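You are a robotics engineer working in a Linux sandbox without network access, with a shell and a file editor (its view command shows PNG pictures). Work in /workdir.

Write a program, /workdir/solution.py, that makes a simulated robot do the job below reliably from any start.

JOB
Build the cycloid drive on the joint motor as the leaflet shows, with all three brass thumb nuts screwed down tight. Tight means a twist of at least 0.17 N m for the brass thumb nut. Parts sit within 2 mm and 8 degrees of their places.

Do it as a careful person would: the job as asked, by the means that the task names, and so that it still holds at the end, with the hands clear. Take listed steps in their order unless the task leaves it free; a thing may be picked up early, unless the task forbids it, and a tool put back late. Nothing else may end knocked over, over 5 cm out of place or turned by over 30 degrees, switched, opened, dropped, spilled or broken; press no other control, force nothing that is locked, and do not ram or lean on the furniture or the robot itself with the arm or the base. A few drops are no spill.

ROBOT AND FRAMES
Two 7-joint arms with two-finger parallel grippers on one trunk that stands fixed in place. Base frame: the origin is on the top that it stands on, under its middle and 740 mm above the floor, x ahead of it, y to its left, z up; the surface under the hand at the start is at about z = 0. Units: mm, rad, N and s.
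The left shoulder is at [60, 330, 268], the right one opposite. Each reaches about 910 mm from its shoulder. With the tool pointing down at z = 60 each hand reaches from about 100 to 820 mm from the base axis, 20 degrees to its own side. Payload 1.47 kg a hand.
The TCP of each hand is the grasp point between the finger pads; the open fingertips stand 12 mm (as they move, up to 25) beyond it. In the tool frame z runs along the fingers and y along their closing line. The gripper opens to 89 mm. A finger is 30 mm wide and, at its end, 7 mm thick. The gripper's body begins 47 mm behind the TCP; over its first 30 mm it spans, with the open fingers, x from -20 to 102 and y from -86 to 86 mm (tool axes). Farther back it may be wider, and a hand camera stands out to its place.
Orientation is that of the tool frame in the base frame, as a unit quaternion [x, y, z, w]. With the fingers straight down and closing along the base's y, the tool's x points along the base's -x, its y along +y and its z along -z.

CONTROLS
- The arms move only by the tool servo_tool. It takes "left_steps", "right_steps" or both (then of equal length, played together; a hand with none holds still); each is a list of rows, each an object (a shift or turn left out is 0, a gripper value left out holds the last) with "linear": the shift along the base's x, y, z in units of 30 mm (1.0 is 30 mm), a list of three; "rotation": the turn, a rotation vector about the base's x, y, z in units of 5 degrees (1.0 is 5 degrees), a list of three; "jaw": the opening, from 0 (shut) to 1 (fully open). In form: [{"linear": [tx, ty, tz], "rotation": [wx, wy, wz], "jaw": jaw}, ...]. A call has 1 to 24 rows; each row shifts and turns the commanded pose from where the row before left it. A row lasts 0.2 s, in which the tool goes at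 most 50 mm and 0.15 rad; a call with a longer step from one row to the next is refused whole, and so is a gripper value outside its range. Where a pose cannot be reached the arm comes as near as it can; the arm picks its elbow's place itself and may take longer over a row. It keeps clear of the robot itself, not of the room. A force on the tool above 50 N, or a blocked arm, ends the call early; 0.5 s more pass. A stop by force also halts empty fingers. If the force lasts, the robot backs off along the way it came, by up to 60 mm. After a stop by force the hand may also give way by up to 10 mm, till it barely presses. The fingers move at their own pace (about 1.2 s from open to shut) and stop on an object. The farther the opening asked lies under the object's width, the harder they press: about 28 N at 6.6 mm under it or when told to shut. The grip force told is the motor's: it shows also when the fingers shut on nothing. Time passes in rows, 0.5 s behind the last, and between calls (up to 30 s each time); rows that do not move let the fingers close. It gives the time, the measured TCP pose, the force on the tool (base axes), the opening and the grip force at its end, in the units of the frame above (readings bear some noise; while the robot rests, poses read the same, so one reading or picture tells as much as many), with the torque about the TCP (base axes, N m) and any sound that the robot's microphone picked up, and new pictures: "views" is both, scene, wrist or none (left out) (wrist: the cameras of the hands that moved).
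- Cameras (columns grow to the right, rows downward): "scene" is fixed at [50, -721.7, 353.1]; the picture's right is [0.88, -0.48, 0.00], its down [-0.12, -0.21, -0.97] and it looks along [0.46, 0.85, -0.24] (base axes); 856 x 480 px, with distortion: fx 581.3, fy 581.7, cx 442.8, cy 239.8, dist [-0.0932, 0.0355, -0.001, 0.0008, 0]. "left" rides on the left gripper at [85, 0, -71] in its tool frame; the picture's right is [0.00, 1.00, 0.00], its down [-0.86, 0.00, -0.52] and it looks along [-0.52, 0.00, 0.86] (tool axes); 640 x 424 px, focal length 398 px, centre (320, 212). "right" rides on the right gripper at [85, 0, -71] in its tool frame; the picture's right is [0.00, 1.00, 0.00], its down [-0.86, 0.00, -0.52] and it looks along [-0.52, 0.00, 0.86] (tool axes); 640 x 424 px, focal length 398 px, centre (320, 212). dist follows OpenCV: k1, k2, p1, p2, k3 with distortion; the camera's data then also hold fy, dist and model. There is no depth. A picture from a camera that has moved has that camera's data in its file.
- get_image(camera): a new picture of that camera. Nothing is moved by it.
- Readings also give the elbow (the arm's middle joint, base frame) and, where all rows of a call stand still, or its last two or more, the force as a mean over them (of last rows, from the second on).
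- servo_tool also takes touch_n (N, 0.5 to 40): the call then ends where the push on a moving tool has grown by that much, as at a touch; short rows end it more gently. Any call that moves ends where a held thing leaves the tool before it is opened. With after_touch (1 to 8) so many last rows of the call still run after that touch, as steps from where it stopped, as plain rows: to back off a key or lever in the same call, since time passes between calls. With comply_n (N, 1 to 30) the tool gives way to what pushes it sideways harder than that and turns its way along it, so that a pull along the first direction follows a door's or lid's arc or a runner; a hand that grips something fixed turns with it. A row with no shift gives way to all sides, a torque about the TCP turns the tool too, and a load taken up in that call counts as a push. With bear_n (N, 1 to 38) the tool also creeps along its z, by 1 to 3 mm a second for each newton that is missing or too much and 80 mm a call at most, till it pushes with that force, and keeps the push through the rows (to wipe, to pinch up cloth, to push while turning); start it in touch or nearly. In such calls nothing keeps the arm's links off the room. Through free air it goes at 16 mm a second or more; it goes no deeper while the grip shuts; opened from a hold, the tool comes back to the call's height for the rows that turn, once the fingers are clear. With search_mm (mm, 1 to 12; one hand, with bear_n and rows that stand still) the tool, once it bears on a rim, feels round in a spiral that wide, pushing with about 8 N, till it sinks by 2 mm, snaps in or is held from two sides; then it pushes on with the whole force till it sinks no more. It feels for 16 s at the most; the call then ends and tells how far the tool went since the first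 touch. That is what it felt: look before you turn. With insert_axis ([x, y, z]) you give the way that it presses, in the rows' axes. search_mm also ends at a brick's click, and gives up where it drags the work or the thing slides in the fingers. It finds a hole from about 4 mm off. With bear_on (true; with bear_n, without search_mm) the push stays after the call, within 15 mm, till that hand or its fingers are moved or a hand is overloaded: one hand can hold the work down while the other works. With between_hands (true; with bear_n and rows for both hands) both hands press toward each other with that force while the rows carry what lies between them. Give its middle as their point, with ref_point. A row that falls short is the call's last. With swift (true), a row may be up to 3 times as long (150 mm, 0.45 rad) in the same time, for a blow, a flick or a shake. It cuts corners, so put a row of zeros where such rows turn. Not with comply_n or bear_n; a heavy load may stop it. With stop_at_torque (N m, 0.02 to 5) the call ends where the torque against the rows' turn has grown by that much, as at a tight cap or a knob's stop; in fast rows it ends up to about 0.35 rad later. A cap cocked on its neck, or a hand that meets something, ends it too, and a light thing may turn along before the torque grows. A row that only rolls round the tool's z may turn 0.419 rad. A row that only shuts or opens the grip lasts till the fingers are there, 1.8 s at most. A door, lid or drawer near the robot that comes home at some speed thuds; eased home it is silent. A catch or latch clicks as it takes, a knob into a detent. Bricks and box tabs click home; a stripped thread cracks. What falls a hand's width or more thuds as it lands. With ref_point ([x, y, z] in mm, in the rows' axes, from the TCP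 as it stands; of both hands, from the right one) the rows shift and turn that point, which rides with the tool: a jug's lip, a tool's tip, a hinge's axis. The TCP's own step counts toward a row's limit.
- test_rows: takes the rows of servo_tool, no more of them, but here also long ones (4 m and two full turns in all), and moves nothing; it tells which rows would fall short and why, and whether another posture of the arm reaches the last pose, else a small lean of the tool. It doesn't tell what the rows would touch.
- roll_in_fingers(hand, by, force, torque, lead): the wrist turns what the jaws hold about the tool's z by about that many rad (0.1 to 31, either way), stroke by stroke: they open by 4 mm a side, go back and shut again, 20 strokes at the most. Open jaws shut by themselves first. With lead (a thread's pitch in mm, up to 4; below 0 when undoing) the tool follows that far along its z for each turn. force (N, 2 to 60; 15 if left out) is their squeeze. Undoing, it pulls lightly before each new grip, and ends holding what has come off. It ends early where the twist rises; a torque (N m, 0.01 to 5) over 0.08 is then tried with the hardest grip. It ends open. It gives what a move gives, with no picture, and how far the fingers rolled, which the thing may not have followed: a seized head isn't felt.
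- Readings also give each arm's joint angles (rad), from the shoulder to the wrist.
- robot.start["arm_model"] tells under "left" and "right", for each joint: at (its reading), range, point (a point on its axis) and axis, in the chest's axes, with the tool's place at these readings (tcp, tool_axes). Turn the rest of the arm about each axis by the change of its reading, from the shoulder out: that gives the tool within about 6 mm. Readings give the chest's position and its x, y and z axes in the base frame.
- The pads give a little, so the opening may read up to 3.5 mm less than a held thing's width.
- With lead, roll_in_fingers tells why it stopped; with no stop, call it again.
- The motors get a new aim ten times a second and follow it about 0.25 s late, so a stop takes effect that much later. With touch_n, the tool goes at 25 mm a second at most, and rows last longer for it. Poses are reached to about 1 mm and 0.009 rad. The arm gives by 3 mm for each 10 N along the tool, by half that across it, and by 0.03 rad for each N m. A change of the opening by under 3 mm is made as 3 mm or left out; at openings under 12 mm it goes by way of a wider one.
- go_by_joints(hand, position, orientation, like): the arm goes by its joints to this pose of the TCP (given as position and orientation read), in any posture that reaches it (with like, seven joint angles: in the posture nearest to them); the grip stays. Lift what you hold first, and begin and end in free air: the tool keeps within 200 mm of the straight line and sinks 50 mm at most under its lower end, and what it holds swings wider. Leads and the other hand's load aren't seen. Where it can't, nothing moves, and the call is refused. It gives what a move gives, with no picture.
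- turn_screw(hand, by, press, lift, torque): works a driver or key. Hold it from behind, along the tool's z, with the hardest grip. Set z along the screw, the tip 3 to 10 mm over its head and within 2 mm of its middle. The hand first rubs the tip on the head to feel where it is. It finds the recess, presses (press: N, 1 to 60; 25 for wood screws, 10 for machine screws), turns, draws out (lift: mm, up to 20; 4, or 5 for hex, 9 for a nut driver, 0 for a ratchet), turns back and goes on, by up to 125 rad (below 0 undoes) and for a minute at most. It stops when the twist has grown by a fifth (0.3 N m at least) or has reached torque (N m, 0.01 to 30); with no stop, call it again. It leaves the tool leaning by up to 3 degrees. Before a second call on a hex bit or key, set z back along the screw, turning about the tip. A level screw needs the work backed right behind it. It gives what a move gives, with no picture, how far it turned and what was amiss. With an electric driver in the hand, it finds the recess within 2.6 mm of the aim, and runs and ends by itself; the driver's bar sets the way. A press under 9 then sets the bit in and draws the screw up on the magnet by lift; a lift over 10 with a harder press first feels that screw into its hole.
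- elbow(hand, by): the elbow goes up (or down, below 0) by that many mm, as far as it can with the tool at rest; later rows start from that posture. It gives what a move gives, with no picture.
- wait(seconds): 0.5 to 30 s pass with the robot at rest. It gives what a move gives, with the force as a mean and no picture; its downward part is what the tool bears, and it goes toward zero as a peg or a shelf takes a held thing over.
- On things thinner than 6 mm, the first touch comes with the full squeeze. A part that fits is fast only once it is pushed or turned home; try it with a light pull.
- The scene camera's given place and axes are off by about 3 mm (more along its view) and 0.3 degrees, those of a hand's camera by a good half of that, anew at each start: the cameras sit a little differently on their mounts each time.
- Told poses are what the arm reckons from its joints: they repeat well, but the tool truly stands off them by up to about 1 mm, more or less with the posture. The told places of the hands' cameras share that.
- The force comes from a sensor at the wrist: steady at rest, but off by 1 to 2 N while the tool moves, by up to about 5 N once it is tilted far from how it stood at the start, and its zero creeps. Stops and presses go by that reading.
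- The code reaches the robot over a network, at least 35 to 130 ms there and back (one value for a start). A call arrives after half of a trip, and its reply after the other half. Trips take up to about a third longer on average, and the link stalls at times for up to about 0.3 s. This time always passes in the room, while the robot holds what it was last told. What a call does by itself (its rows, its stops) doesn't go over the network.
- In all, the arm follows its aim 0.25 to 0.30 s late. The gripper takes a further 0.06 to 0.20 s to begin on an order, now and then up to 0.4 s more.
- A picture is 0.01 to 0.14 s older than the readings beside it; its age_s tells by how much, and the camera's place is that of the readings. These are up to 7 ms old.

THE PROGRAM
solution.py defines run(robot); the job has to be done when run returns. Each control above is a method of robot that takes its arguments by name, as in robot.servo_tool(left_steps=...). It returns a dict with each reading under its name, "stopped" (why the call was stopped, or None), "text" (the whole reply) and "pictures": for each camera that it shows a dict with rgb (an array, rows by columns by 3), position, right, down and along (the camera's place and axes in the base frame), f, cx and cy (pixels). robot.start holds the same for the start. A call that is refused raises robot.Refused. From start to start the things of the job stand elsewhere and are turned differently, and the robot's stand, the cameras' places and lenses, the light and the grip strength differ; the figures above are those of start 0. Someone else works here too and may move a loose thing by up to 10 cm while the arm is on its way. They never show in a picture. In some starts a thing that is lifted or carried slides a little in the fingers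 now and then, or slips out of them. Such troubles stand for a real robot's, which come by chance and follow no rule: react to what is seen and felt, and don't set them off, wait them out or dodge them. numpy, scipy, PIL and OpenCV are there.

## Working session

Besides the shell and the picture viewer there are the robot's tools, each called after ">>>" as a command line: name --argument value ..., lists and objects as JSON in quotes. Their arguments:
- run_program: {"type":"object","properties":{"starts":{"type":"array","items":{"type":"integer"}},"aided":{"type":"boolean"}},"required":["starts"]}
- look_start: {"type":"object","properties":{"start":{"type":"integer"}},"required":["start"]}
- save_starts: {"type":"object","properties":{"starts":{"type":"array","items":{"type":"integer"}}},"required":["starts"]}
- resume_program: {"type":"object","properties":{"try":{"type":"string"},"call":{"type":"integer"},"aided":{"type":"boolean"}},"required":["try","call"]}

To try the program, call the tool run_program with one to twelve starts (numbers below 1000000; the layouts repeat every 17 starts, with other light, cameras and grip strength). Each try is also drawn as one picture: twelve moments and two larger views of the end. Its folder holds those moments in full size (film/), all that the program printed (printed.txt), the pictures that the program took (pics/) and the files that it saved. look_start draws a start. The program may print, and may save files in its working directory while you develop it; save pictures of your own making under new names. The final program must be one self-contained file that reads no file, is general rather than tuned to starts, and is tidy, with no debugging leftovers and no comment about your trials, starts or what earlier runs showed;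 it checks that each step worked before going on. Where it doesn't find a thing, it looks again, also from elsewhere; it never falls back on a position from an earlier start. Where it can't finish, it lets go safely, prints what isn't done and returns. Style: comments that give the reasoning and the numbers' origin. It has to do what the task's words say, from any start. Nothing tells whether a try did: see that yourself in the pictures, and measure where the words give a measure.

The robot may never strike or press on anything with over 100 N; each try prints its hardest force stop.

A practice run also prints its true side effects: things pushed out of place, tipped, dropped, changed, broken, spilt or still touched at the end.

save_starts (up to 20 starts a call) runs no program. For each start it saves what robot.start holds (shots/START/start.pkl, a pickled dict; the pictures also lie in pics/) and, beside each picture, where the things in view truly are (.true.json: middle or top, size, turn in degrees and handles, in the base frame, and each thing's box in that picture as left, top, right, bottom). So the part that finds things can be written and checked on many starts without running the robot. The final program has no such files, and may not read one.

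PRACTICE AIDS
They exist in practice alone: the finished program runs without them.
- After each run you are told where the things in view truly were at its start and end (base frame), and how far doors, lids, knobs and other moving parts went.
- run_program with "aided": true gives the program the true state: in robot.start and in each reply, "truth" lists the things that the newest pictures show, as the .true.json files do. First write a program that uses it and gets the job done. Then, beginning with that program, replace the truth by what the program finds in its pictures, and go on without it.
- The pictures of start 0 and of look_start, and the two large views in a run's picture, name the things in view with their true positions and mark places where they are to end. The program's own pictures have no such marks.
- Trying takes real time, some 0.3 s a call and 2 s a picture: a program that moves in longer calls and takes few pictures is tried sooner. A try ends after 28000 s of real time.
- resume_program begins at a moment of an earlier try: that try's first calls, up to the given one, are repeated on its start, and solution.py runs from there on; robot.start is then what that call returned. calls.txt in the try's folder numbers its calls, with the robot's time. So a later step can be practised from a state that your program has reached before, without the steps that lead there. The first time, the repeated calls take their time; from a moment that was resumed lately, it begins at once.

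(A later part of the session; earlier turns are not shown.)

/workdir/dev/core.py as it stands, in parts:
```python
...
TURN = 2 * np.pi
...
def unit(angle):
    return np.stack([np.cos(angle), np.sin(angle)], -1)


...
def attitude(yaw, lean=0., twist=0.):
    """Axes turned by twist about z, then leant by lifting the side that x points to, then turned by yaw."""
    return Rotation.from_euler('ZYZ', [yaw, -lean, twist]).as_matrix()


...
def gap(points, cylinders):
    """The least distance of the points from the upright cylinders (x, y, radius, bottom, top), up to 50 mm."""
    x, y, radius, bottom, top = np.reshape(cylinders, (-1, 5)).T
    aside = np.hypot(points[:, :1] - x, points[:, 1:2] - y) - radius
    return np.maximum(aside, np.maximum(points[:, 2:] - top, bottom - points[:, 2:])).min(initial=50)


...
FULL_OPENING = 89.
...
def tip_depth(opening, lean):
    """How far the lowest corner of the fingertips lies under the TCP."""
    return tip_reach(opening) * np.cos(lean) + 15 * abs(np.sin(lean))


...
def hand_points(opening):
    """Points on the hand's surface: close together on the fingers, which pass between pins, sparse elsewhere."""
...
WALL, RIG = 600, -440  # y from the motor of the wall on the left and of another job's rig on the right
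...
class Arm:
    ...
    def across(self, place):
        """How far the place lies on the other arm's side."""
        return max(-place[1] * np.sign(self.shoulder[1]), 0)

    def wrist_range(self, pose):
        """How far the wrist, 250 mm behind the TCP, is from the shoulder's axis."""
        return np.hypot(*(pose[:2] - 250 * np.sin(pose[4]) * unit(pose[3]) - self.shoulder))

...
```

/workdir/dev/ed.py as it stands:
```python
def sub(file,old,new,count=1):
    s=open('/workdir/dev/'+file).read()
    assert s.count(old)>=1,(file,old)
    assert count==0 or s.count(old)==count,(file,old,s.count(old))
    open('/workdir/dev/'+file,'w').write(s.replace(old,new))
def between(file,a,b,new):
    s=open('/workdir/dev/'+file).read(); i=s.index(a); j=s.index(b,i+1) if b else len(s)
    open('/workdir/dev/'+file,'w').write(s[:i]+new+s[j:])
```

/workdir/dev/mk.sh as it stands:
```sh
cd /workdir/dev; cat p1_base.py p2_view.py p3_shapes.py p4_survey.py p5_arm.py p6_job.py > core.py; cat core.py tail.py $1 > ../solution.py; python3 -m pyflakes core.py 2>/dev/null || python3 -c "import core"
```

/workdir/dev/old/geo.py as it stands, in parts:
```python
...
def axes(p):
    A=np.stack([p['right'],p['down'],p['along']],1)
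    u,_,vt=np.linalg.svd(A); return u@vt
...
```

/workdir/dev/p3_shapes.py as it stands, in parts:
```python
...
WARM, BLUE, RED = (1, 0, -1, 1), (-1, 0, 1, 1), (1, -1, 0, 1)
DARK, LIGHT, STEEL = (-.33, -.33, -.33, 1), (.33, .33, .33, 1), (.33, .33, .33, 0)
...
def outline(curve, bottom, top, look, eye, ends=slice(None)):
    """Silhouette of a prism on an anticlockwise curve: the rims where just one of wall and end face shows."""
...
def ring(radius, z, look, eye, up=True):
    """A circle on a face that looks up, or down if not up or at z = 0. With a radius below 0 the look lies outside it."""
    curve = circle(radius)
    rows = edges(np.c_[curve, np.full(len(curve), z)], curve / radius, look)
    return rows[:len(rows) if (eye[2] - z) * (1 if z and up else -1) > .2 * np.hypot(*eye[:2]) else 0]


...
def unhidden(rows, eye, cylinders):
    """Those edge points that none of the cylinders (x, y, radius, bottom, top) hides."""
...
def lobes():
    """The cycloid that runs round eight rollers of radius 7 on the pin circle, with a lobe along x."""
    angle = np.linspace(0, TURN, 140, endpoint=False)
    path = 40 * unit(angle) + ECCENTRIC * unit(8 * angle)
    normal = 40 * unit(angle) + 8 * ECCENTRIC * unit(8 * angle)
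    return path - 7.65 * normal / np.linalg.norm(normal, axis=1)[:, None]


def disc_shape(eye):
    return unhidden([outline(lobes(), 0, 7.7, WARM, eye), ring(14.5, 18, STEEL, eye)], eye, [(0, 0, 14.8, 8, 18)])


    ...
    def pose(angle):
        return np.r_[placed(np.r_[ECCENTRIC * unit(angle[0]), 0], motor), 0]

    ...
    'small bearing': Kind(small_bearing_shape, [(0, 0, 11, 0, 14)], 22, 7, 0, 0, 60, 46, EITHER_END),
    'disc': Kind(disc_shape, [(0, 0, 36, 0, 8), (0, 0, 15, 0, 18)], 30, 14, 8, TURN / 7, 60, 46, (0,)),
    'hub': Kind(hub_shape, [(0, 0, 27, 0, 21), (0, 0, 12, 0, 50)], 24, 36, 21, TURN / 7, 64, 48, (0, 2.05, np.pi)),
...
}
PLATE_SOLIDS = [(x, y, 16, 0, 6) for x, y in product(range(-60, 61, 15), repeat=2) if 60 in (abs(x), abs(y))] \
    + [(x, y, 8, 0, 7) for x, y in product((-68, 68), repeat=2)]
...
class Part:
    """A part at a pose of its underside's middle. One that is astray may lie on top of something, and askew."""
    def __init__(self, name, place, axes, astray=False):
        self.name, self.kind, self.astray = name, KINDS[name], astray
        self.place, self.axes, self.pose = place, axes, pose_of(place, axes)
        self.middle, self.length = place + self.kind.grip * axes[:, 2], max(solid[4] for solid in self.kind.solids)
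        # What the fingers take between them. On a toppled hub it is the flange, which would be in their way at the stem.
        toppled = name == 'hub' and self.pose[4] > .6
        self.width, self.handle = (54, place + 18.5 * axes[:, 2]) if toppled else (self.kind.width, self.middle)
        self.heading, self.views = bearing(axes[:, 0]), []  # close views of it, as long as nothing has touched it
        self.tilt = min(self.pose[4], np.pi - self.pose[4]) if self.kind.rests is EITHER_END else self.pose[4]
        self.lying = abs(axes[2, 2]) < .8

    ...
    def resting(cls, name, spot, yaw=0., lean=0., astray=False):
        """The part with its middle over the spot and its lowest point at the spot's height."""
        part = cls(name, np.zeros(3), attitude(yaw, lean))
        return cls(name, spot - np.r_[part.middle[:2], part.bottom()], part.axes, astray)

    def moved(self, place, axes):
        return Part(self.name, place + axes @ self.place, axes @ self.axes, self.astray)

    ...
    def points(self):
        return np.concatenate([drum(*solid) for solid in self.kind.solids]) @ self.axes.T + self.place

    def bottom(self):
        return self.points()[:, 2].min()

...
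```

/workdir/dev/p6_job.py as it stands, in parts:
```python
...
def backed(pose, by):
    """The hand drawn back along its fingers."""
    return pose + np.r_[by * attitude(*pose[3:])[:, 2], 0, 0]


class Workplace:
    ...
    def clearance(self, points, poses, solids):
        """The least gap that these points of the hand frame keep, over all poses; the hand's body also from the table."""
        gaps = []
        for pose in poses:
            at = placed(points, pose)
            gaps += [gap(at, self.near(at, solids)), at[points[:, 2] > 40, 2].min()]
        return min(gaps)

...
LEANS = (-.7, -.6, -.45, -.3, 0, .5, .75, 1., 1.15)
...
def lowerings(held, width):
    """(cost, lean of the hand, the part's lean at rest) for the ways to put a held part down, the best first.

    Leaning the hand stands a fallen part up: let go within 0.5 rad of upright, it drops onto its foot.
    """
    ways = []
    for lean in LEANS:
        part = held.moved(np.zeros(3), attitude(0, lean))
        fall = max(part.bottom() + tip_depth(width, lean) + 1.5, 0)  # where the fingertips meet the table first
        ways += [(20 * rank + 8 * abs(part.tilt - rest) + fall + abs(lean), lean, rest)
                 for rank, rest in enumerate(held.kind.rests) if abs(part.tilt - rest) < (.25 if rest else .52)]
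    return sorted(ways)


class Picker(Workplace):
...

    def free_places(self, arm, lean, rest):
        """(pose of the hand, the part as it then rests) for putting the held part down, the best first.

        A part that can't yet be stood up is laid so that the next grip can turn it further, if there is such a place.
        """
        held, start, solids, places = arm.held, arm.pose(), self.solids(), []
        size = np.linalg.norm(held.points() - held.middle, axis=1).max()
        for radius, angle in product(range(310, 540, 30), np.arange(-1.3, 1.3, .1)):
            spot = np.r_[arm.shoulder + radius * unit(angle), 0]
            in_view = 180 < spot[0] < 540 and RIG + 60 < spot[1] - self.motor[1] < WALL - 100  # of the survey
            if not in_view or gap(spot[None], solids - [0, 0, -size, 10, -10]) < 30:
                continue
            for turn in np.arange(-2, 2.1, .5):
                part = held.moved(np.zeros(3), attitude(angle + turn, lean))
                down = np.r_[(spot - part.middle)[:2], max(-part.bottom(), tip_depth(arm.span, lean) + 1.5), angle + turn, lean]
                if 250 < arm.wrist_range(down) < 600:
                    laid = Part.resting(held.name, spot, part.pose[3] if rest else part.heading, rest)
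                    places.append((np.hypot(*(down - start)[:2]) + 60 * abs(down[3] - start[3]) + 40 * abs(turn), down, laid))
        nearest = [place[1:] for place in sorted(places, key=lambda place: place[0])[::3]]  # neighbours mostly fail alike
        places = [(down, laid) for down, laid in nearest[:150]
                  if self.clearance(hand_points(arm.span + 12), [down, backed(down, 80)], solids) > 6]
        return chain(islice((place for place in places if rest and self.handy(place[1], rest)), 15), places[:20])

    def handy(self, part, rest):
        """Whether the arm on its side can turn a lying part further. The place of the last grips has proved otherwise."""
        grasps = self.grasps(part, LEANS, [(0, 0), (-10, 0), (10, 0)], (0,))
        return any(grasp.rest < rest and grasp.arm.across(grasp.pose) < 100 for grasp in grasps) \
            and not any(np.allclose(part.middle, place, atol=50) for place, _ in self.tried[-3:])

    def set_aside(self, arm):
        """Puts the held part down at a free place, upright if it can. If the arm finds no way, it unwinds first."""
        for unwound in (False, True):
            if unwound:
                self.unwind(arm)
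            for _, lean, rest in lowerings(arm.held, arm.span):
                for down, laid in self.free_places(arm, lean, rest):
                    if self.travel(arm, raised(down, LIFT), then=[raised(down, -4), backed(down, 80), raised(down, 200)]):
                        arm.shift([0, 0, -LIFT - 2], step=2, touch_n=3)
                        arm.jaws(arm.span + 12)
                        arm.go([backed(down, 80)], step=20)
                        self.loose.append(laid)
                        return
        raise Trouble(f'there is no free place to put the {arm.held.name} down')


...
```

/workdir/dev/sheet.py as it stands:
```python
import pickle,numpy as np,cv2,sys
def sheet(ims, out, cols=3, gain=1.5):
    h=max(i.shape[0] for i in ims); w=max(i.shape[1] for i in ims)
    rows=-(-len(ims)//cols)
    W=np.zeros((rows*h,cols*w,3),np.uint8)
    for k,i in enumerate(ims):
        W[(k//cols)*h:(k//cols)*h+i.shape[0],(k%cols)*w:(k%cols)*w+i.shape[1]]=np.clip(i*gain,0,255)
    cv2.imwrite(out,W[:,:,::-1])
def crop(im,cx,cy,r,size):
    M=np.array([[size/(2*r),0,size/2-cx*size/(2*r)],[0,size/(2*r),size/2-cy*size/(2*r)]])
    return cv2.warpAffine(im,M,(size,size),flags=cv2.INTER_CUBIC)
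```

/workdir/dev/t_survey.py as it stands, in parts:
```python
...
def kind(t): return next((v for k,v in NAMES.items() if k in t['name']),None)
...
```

View /workdir/runs/044_start88/film.png

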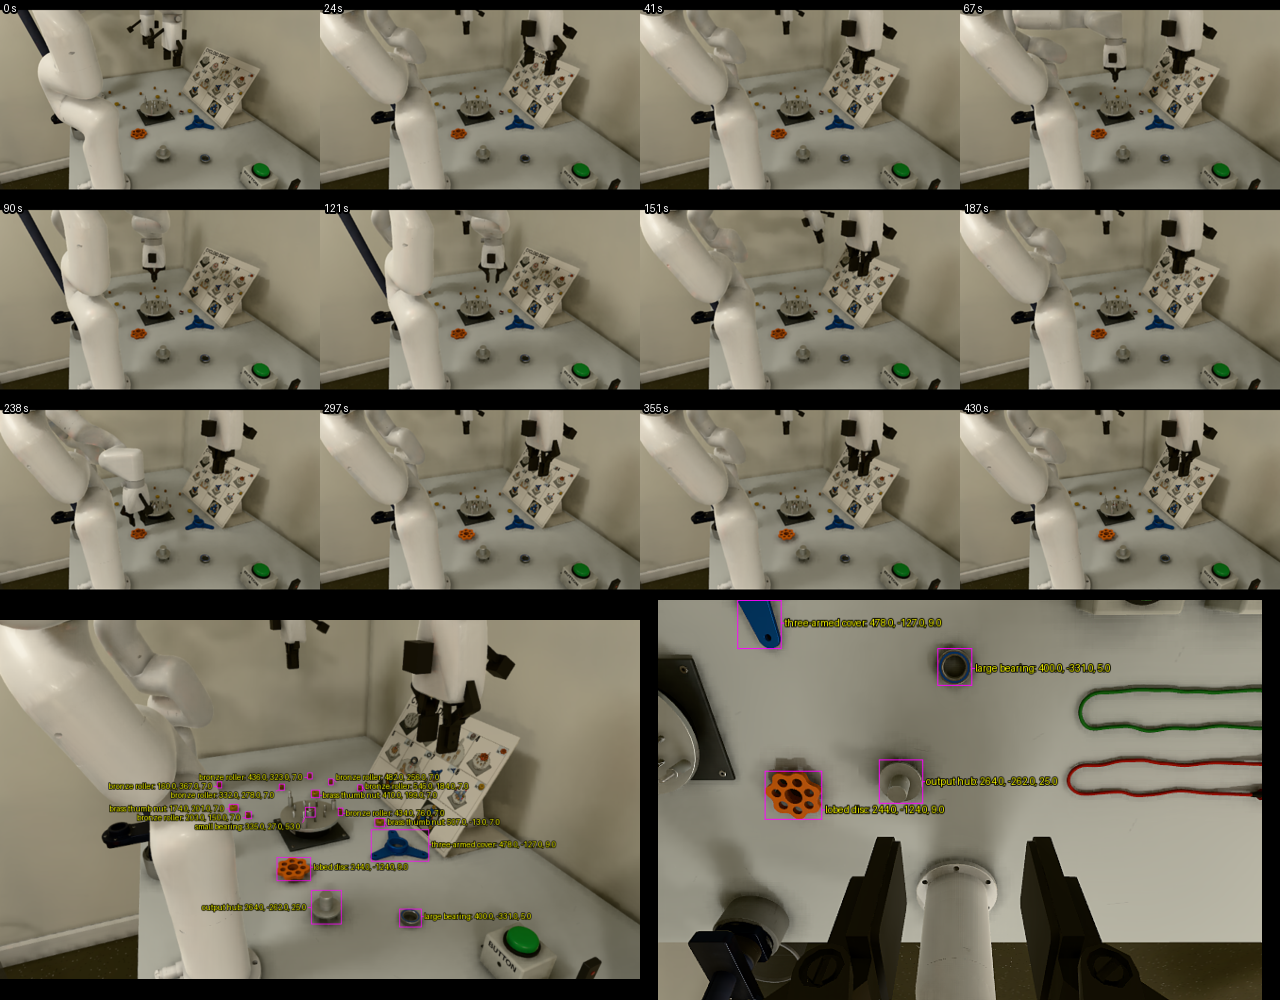

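```bash
cd /workdir/dev; cat > e.py <<'EOF'
from ed import *
f='p3_shapes.py'
sub(f,"""    return unhidden([outline(lobes(), 0, 7.7, WARM, eye), ring(14.5, 18, STEEL, eye)], eye, [(0, 0, 14.8, 8, 18)])""",
"""    \"\"\"The lobes, the rim of the boss on top and, from below, the bore.\"\"\"
    rows = [outline(lobes(), 0, 7.7, WARM, eye), ring(14.5, 18, STEEL, eye), ring(11.2, 0, DARK, eye)]
    return unhidden(rows, eye, [(0, 0, 14.8, 8, 18)])""")
sub(f,"30, 14, 8, TURN / 7, 60, 46, (0,)),","30, 14, 8, TURN / 7, 60, 46, (0, np.pi)),")
sub(f,"""PLATE_SOLIDS =""","""# Width and height of the grip on a part that has turned over: its wide flange is then in the way of the usual one.
FLANGES = {'hub': (54, 18.5), 'disc': (68, 4)}
PLATE_SOLIDS =""")
between(f,"        # What the fingers take between them.","        self.heading, self.views","""        self.width, grip = FLANGES[name] if name in FLANGES and self.pose[4] > .6 else (self.kind.width, self.kind.grip)
        self.handle = place + grip * axes[:, 2]  # what the fingers take between them
""")
f='p6_job.py'
sub(f,"""    Leaning the hand stands a fallen part up: let go within 0.5 rad of upright, it drops onto its foot.
    \"\"\"
    ways = []
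""","""    Leaning the hand stands a fallen part up: let go within 0.5 rad of upright, it drops onto its foot. The flat disc
    does so from up to 1.4 rad, where its weight comes over its rim.
    \"\"\"
    ways, righting = [], 1.33 if held.name == 'disc' else .52
""")
sub(f,"(.25 if rest else .52)]","(.25 if rest else righting)]")
between(f,"    def free_places(","    def set_aside(",'''    def free_places(self, arm, lean, rest):
        """(pose of the hand, the part as it then rests) for putting the held part down, the best first.

        Near and roomy places are preferred. A part that can't yet be stood up is laid so that the next grip can turn
        it further, and not where the last grips have failed to.
        """
        held, start, places = arm.held, arm.pose(), []
        solids, size = self.solids(), np.linalg.norm(held.points() - held.middle, axis=1).max()
        for radius, angle in product(range(310, 540, 30), np.arange(-1.3, 1.3, .1)):
            spot = np.r_[arm.shoulder + radius * unit(angle), 0]
            in_view = 180 < spot[0] < 540 and RIG + 60 < spot[1] - self.motor[1] < WALL - 100  # of the survey
            room = gap(spot[None], solids - [0, 0, -size, 10, -10])
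            if not in_view or room < 12:
                continue
            stale = rest and any(np.allclose(spot[:2], place[:2], atol=50) for place, _ in self.tried[-3:])
            for turn in np.arange(-2, 2.1, .5):
                part = held.moved(np.zeros(3), attitude(angle + turn, lean))
                down = np.r_[(spot - part.middle)[:2], max(-part.bottom(), tip_depth(arm.span, lean) + 1.5), angle + turn, lean]
                if 250 < arm.wrist_range(down) < 600:
                    cost = np.hypot(*(down - start)[:2]) + 60 * abs(down[3] - start[3]) + 40 * abs(turn) \\
                        + 15 * max(30 - room, 0) + 300 * stale  # in mm of way
                    places.append((cost, down, Part.resting(held.name, spot, part.pose[3] if rest else part.heading, rest)))
        places = sorted(places, key=lambda place: place[0])[::2]  # neighbours mostly fail alike
        hand = hand_points(min(arm.span + 12, FULL_OPENING))
        clear = ((down, laid) for _, down, laid in places if self.clearance(hand, [down, backed(down, 80)], solids) > 6)
        places = list(islice(clear, 120 if rest else 25))
        return chain(islice((place for place in places if rest and self.handy(place[1], rest)), 15), places[:25])

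    def handy(self, part, rest):
        """Whether an arm could turn this lying part further, without reaching over to where the other one waits."""
        grasps = self.grasps(part, LEANS, [(0, 0), (-10, 0), (10, 0)], (0,))
        return any(grasp.rest < rest and grasp.arm.across(grasp.pose) < 100 for grasp in grasps)

''')
sub(f,"hand_points(min(arm.span + 12, FULL_OPENING))","hand_points(arm.span + 12)")
EOF
python3 e.py && sh mk.sh; cat dv.py; cat t_hub2.py; grep "identified disc" ../runs/044_start{88,91}/log.txt | cut -c1-130
```

```text
import pickle,glob,sys,time
from sheet import *
exec(open('/workdir/dev/core.py').read())
np.set_printoptions(suppress=True, precision=2, linewidth=190)
def raw(run):
    P,T=pickle.load(open(sorted(glob.glob(f'/workdir/runs/{run}*/P.pkl'),key=len)[0],'rb'))
    return P,T
def mkview(p,mount=None):
    q=dict(p); q['rgb']=cv2.imdecode(p['rgb'],1) if p['rgb'].ndim<3 else p['rgb']
    v=View(q,p['tcp'],p['axes'],p['w'],p['mount'] if mount is None else mount); v.rgb=q['rgb']; return v
def overlay(v,shape,pose,size=400,r=None,gain=150,label=''):
    pts,px,n,looks=sighted(v,shape,pose); sh,st=nearest_edges(v,px,n,looks,2)
    if not len(px): px=v.project(pose[None,:3]); r=r or 80
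    c=(px.min(0)+px.max(0))/2; r=r or np.ptp(px,axis=0).max()*.62+6
    im=np.ascontiguousarray(np.clip(crop(v.image*(.75+.25*v.free[...,None]).astype('f4'),c[0],c[1],r,size)*gain,0,255).astype(np.uint8))
    for p,s,w in zip(px,sh,st):
        q=(p-c)*size/(2*r)+size/2; cv2.circle(im,tuple(int(x) for x in np.round(q)),1,(0,255,0) if w>2*FAINT and abs(s)<1.2 else (255,0,255),-1)
    cv2.putText(im,label,(3,14),0,.45,(255,255,0))
    return im
def show_fits(run,ns=None,cols=5,size=320,out='/workdir/pics/s.png'):
    P,T=raw(run); ims=[]
    for n,p in P.items():
        if ns is None or n in ns:
            for name,p0,p1,sh,hand in p.get('fits',[]):
                v=mkview(p)
                if hand: v.in_hand()
                ims.append(overlay(v,KINDS[name].shape,p1,size,label=f'{n} {name} {sh:.2f}'))
    sheet(ims,out,cols,1)
def fits_of(run,ns,size=300):
    P,T=raw(run); ims=[]
    for n in ns:
        p=P[n]
        for name,p0,p1,sh,hand in p.get('fits',[]):
            v=mkview(p)
            if hand:
                v.in_hand()
                t=min(p['truth'] or [],key=lambda t:np.linalg.norm(t['centre']-p['tcp']+[0,0,20]),default=None)
                if t: print(run,n,name,'fit',p1,'true centre',(t['centre']-p['tcp'])@p['axes'],t['tilt'],t['name'])
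            ims.append(overlay(v,KINDS[name].shape,p1,size,label=f'{run[-2:]} {n} {name} {sh:.2f}'))
    return ims
from dv import *
import re
S=pickle.load(open('/workdir/shots/0/start.pkl','rb'))
class R: start=S
for run in sys.argv[1:]:
    L=open(f'/workdir/runs/{run}/log.txt').read(); P,T=raw(run)
    m=re.findall(r'calibrate (\w+) motor \[(.*?)\] (\S+) mount \[(.*?)\] cam \S+ leaflet \[(.*?)\]',L)
    j=Job(R); j.motor=np.r_[np.array(m[1][1].split(),float),0,float(m[1][2])]; j.leaflet=np.array(m[1][4].split(),float); j.fixed=fixed_solids(j.motor,0,j.leaflet)
    n0=int(re.search(r'\[(\d+) \d+\] (DROPPED hub|.*left the tool)',L)[1]) if '039' in run else int(re.findall(r'\[(\d+) \d+\] .*RAISED Missed',L)[0])
    ns=[n for n in sorted(P) if n>n0]; views=[]
    for n in ns:
        if P[n]['tcp'][2]>300: views.append(mkview(P[n]))
        if len(views)==16: break
    j.wanted.update({'small bearing':0,'disc':0,'roller':8 if '039' in run else 0})
    j.sort_out(views[:8]); a=j.missing(); f=[p.middle for p in j.loose if p.name=='hub']
    if a: j.sort_out(views); f=[p.middle for p in j.loose if p.name=='hub']
    b=j.missing()
    if 'hub' in b: j.hunt('hub',views)
    h=[p for p in j.loose if p.name=='hub'][0]
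    t=[t for t in T if 'hub' in t['name'] and t['n']>n0+3][0]
    g=j.grasps(h,*LEANING) if h.tilt>.5 else []
    print(run,a,b,'found',h.middle,h.astray,f'{h.tilt:.2f} {h.pose[3]:.2f}','true',t['centre'],t['tilt'],'grasps',len(g),sum(x.rest==0 for x in g),g[0][::2] if g else None,flush=True)
../runs/044_start88/log.txt:[181 236] identified disc [216.36 -91.32  13.95] tilt 0.00 yaw 0.54 share 0.90
../runs/044_start88/log.txt:[184 238] identified disc [215.86 -91.83  13.87] tilt 0.00 yaw 0.54 share 0.83
../runs/044_start88/log.txt:[230 302] identified disc [ 239.52 -124.52   14.08] tilt 0.00 yaw 0.46 share 0.77
../runs/044_start88/log.txt:[233 305] identified disc [ 239.39 -124.62   14.2 ] tilt 0.00 yaw 0.46 share 0.49
../runs/044_start88/log.txt:[269 360] identified disc [ 240.88 -125.93   14.09] tilt 0.00 yaw 0.46 share 0.74
../runs/044_start88/log.txt:[272 363] identified disc [ 240.71 -126.03   14.17] tilt 0.00 yaw 0.46 share 0.49
../runs/044_start88/log.txt:[308 421] identified disc [ 238.41 -123.     14.09] tilt 0.00 yaw 0.46 share 0.75
../runs/044_start88/log.txt:[311 424] identified disc [ 238.44 -123.27   14.07] tilt 0.00 yaw 0.46 share 0.50
../runs/044_start91/log.txt:[178 250] identified disc [ 236.84 -178.32   13.93] tilt 0.00 yaw 0.57 share 0.91
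../runs/044_start91/log.txt:[181 253] identified disc [ 236.83 -178.25   13.92] tilt 0.00 yaw 0.57 share 0.90
../runs/044_start91/log.txt:[226 319] identified disc [ 393.14 -101.85   14.09] tilt 0.00 yaw 0.54 share 0.76
../runs/044_start91/log.txt:[229 322] identified disc [ 393.53 -101.96   14.04] tilt 0.00 yaw 0.54 share 0.41
../runs/044_start91/log.txt:[265 377] identified disc [ 390.74 -101.25   14.08] tilt 0.00 yaw 0.54 share 0.70
../runs/044_start91/log.txt:[268 379] identified disc [ 388.46 -101.62   14.08] tilt 0.00 yaw 0.58 share 0.24
../runs/044_start91/log.txt:[309 441] identified disc [ 394.24 -100.65   14.1 ] tilt 0.00 yaw 0.54 share 0.68
../runs/044_start91/log.txt:[312 444] identified disc [ 394.65 -100.8    14.25] tilt 0.00 yaw 0.55 share 0.43
```

```bash
cd /workdir/dev; ls; wc -l p*.py; cat mk.sh; cat dv.py; ls /workdir | head -80
```

```text
base2.py
brief.sh
core.py
core_v1.py
dv.py
e.py
ed.py
exp_drops.py
exp_e2.py
exp_e3.py
exp_elbow.py
exp_hub.py
exp_jump.py
exp_jump2.py
exp_jump3.py
exp_probe.py
exp_reach.py
exp_res.py
exp_res2.py
exp_rollers.py
exp_settle.py
exp_small.py
exp_stress.py
exp_stress2.py
exp_stress3.py
exp_survey.py
flow.sh
hubs.pkl
ik.py
layouts.pkl
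mk.sh
model5.py
o1.txt
o2.txt
old
p1_base.py
p2_view.py
p3_shapes.py
p4_survey.py
p5_arm.py
p6_job.py
seg.sh
sheet.py
t1.py
t2.py
t_cal.py
t_cal2.py
t_deck.py
t_deck2.py
t_deck3.py
t_dims.py
t_elbow.py
t_elbow2.py
t_elbow3.py
t_elbow4.py
t_elbow5.py
t_elbow6.py
t_feas.py
t_fit.py
t_fold.py
t_hub.py
t_hub2.py
t_hunt.py
t_jump.py
t_jump2.py
t_nutflip.py
t_nutflip2.py
t_nutlist.py
t_order.py
t_same.py
t_steel.py
t_survey.py
t_sv.py
t_touch.py
tail.py
  121 p1_base.py
   61 p2_view.py
  342 p3_shapes.py
  143 p4_survey.py
  177 p5_arm.py
  620 p6_job.py
 1464 total
cd /workdir/dev; cat p1_base.py p2_view.py p3_shapes.py p4_survey.py p5_arm.py p6_job.py > core.py; cat core.py tail.py $1 > ../solution.py; python3 -m pyflakes core.py 2>/dev/null || python3 -c "import core"
import pickle,glob,sys,time
from sheet import *
exec(open('/workdir/dev/core.py').read())
np.set_printoptions(suppress=True, precision=2, linewidth=190)
def raw(run):
    P,T=pickle.load(open(sorted(glob.glob(f'/workdir/runs/{run}*/P.pkl'),key=len)[0],'rb'))
    return P,T
def mkview(p,mount=None):
    q=dict(p); q['rgb']=cv2.imdecode(p['rgb'],1) if p['rgb'].ndim<3 else p['rgb']
    v=View(q,p['tcp'],p['axes'],p['w'],p['mount'] if mount is None else mount); v.rgb=q['rgb']; return v
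def overlay(v,shape,pose,size=400,r=None,gain=150,label=''):
    pts,px,n,looks=sighted(v,shape,pose); sh,st=nearest_edges(v,px,n,looks,2)
    if not len(px): px=v.project(pose[None,:3]); r=r or 80
    c=(px.min(0)+px.max(0))/2; r=r or np.ptp(px,axis=0).max()*.62+6
    im=np.ascontiguousarray(np.clip(crop(v.image*(.75+.25*v.free[...,None]).astype('f4'),c[0],c[1],r,size)*gain,0,255).astype(np.uint8))
    for p,s,w in zip(px,sh,st):
        q=(p-c)*size/(2*r)+size/2; cv2.circle(im,tuple(int(x) for x in np.round(q)),1,(0,255,0) if w>2*FAINT and abs(s)<1.2 else (255,0,255),-1)
    cv2.putText(im,label,(3,14),0,.45,(255,255,0))
    return im
def show_fits(run,ns=None,cols=5,size=320,out='/workdir/pics/s.png'):
    P,T=raw(run); ims=[]
    for n,p in P.items():
        if ns is None or n in ns:
            for name,p0,p1,sh,hand in p.get('fits',[]):
                v=mkview(p)
                if hand: v.in_hand()
                ims.append(overlay(v,KINDS[name].shape,p1,size,label=f'{n} {name} {sh:.2f}'))
    sheet(ims,out,cols,1)
def fits_of(run,ns,size=300):
    P,T=raw(run); ims=[]
    for n in ns:
        p=P[n]
        for name,p0,p1,sh,hand in p.get('fits',[]):
            v=mkview(p)
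            if hand:
                v.in_hand()
                t=min(p['truth'] or [],key=lambda t:np.linalg.norm(t['centre']-p['tcp']+[0,0,20]),default=None)
                if t: print(run,n,name,'fit',p1,'true centre',(t['centre']-p['tcp'])@p['axes'],t['tilt'],t['name'])
            ims.append(overlay(v,KINDS[name].shape,p1,size,label=f'{run[-2:]} {n} {name} {sh:.2f}'))
    return ims
dev
layouts.txt
pics
runs
shots
solution.py
start0
```

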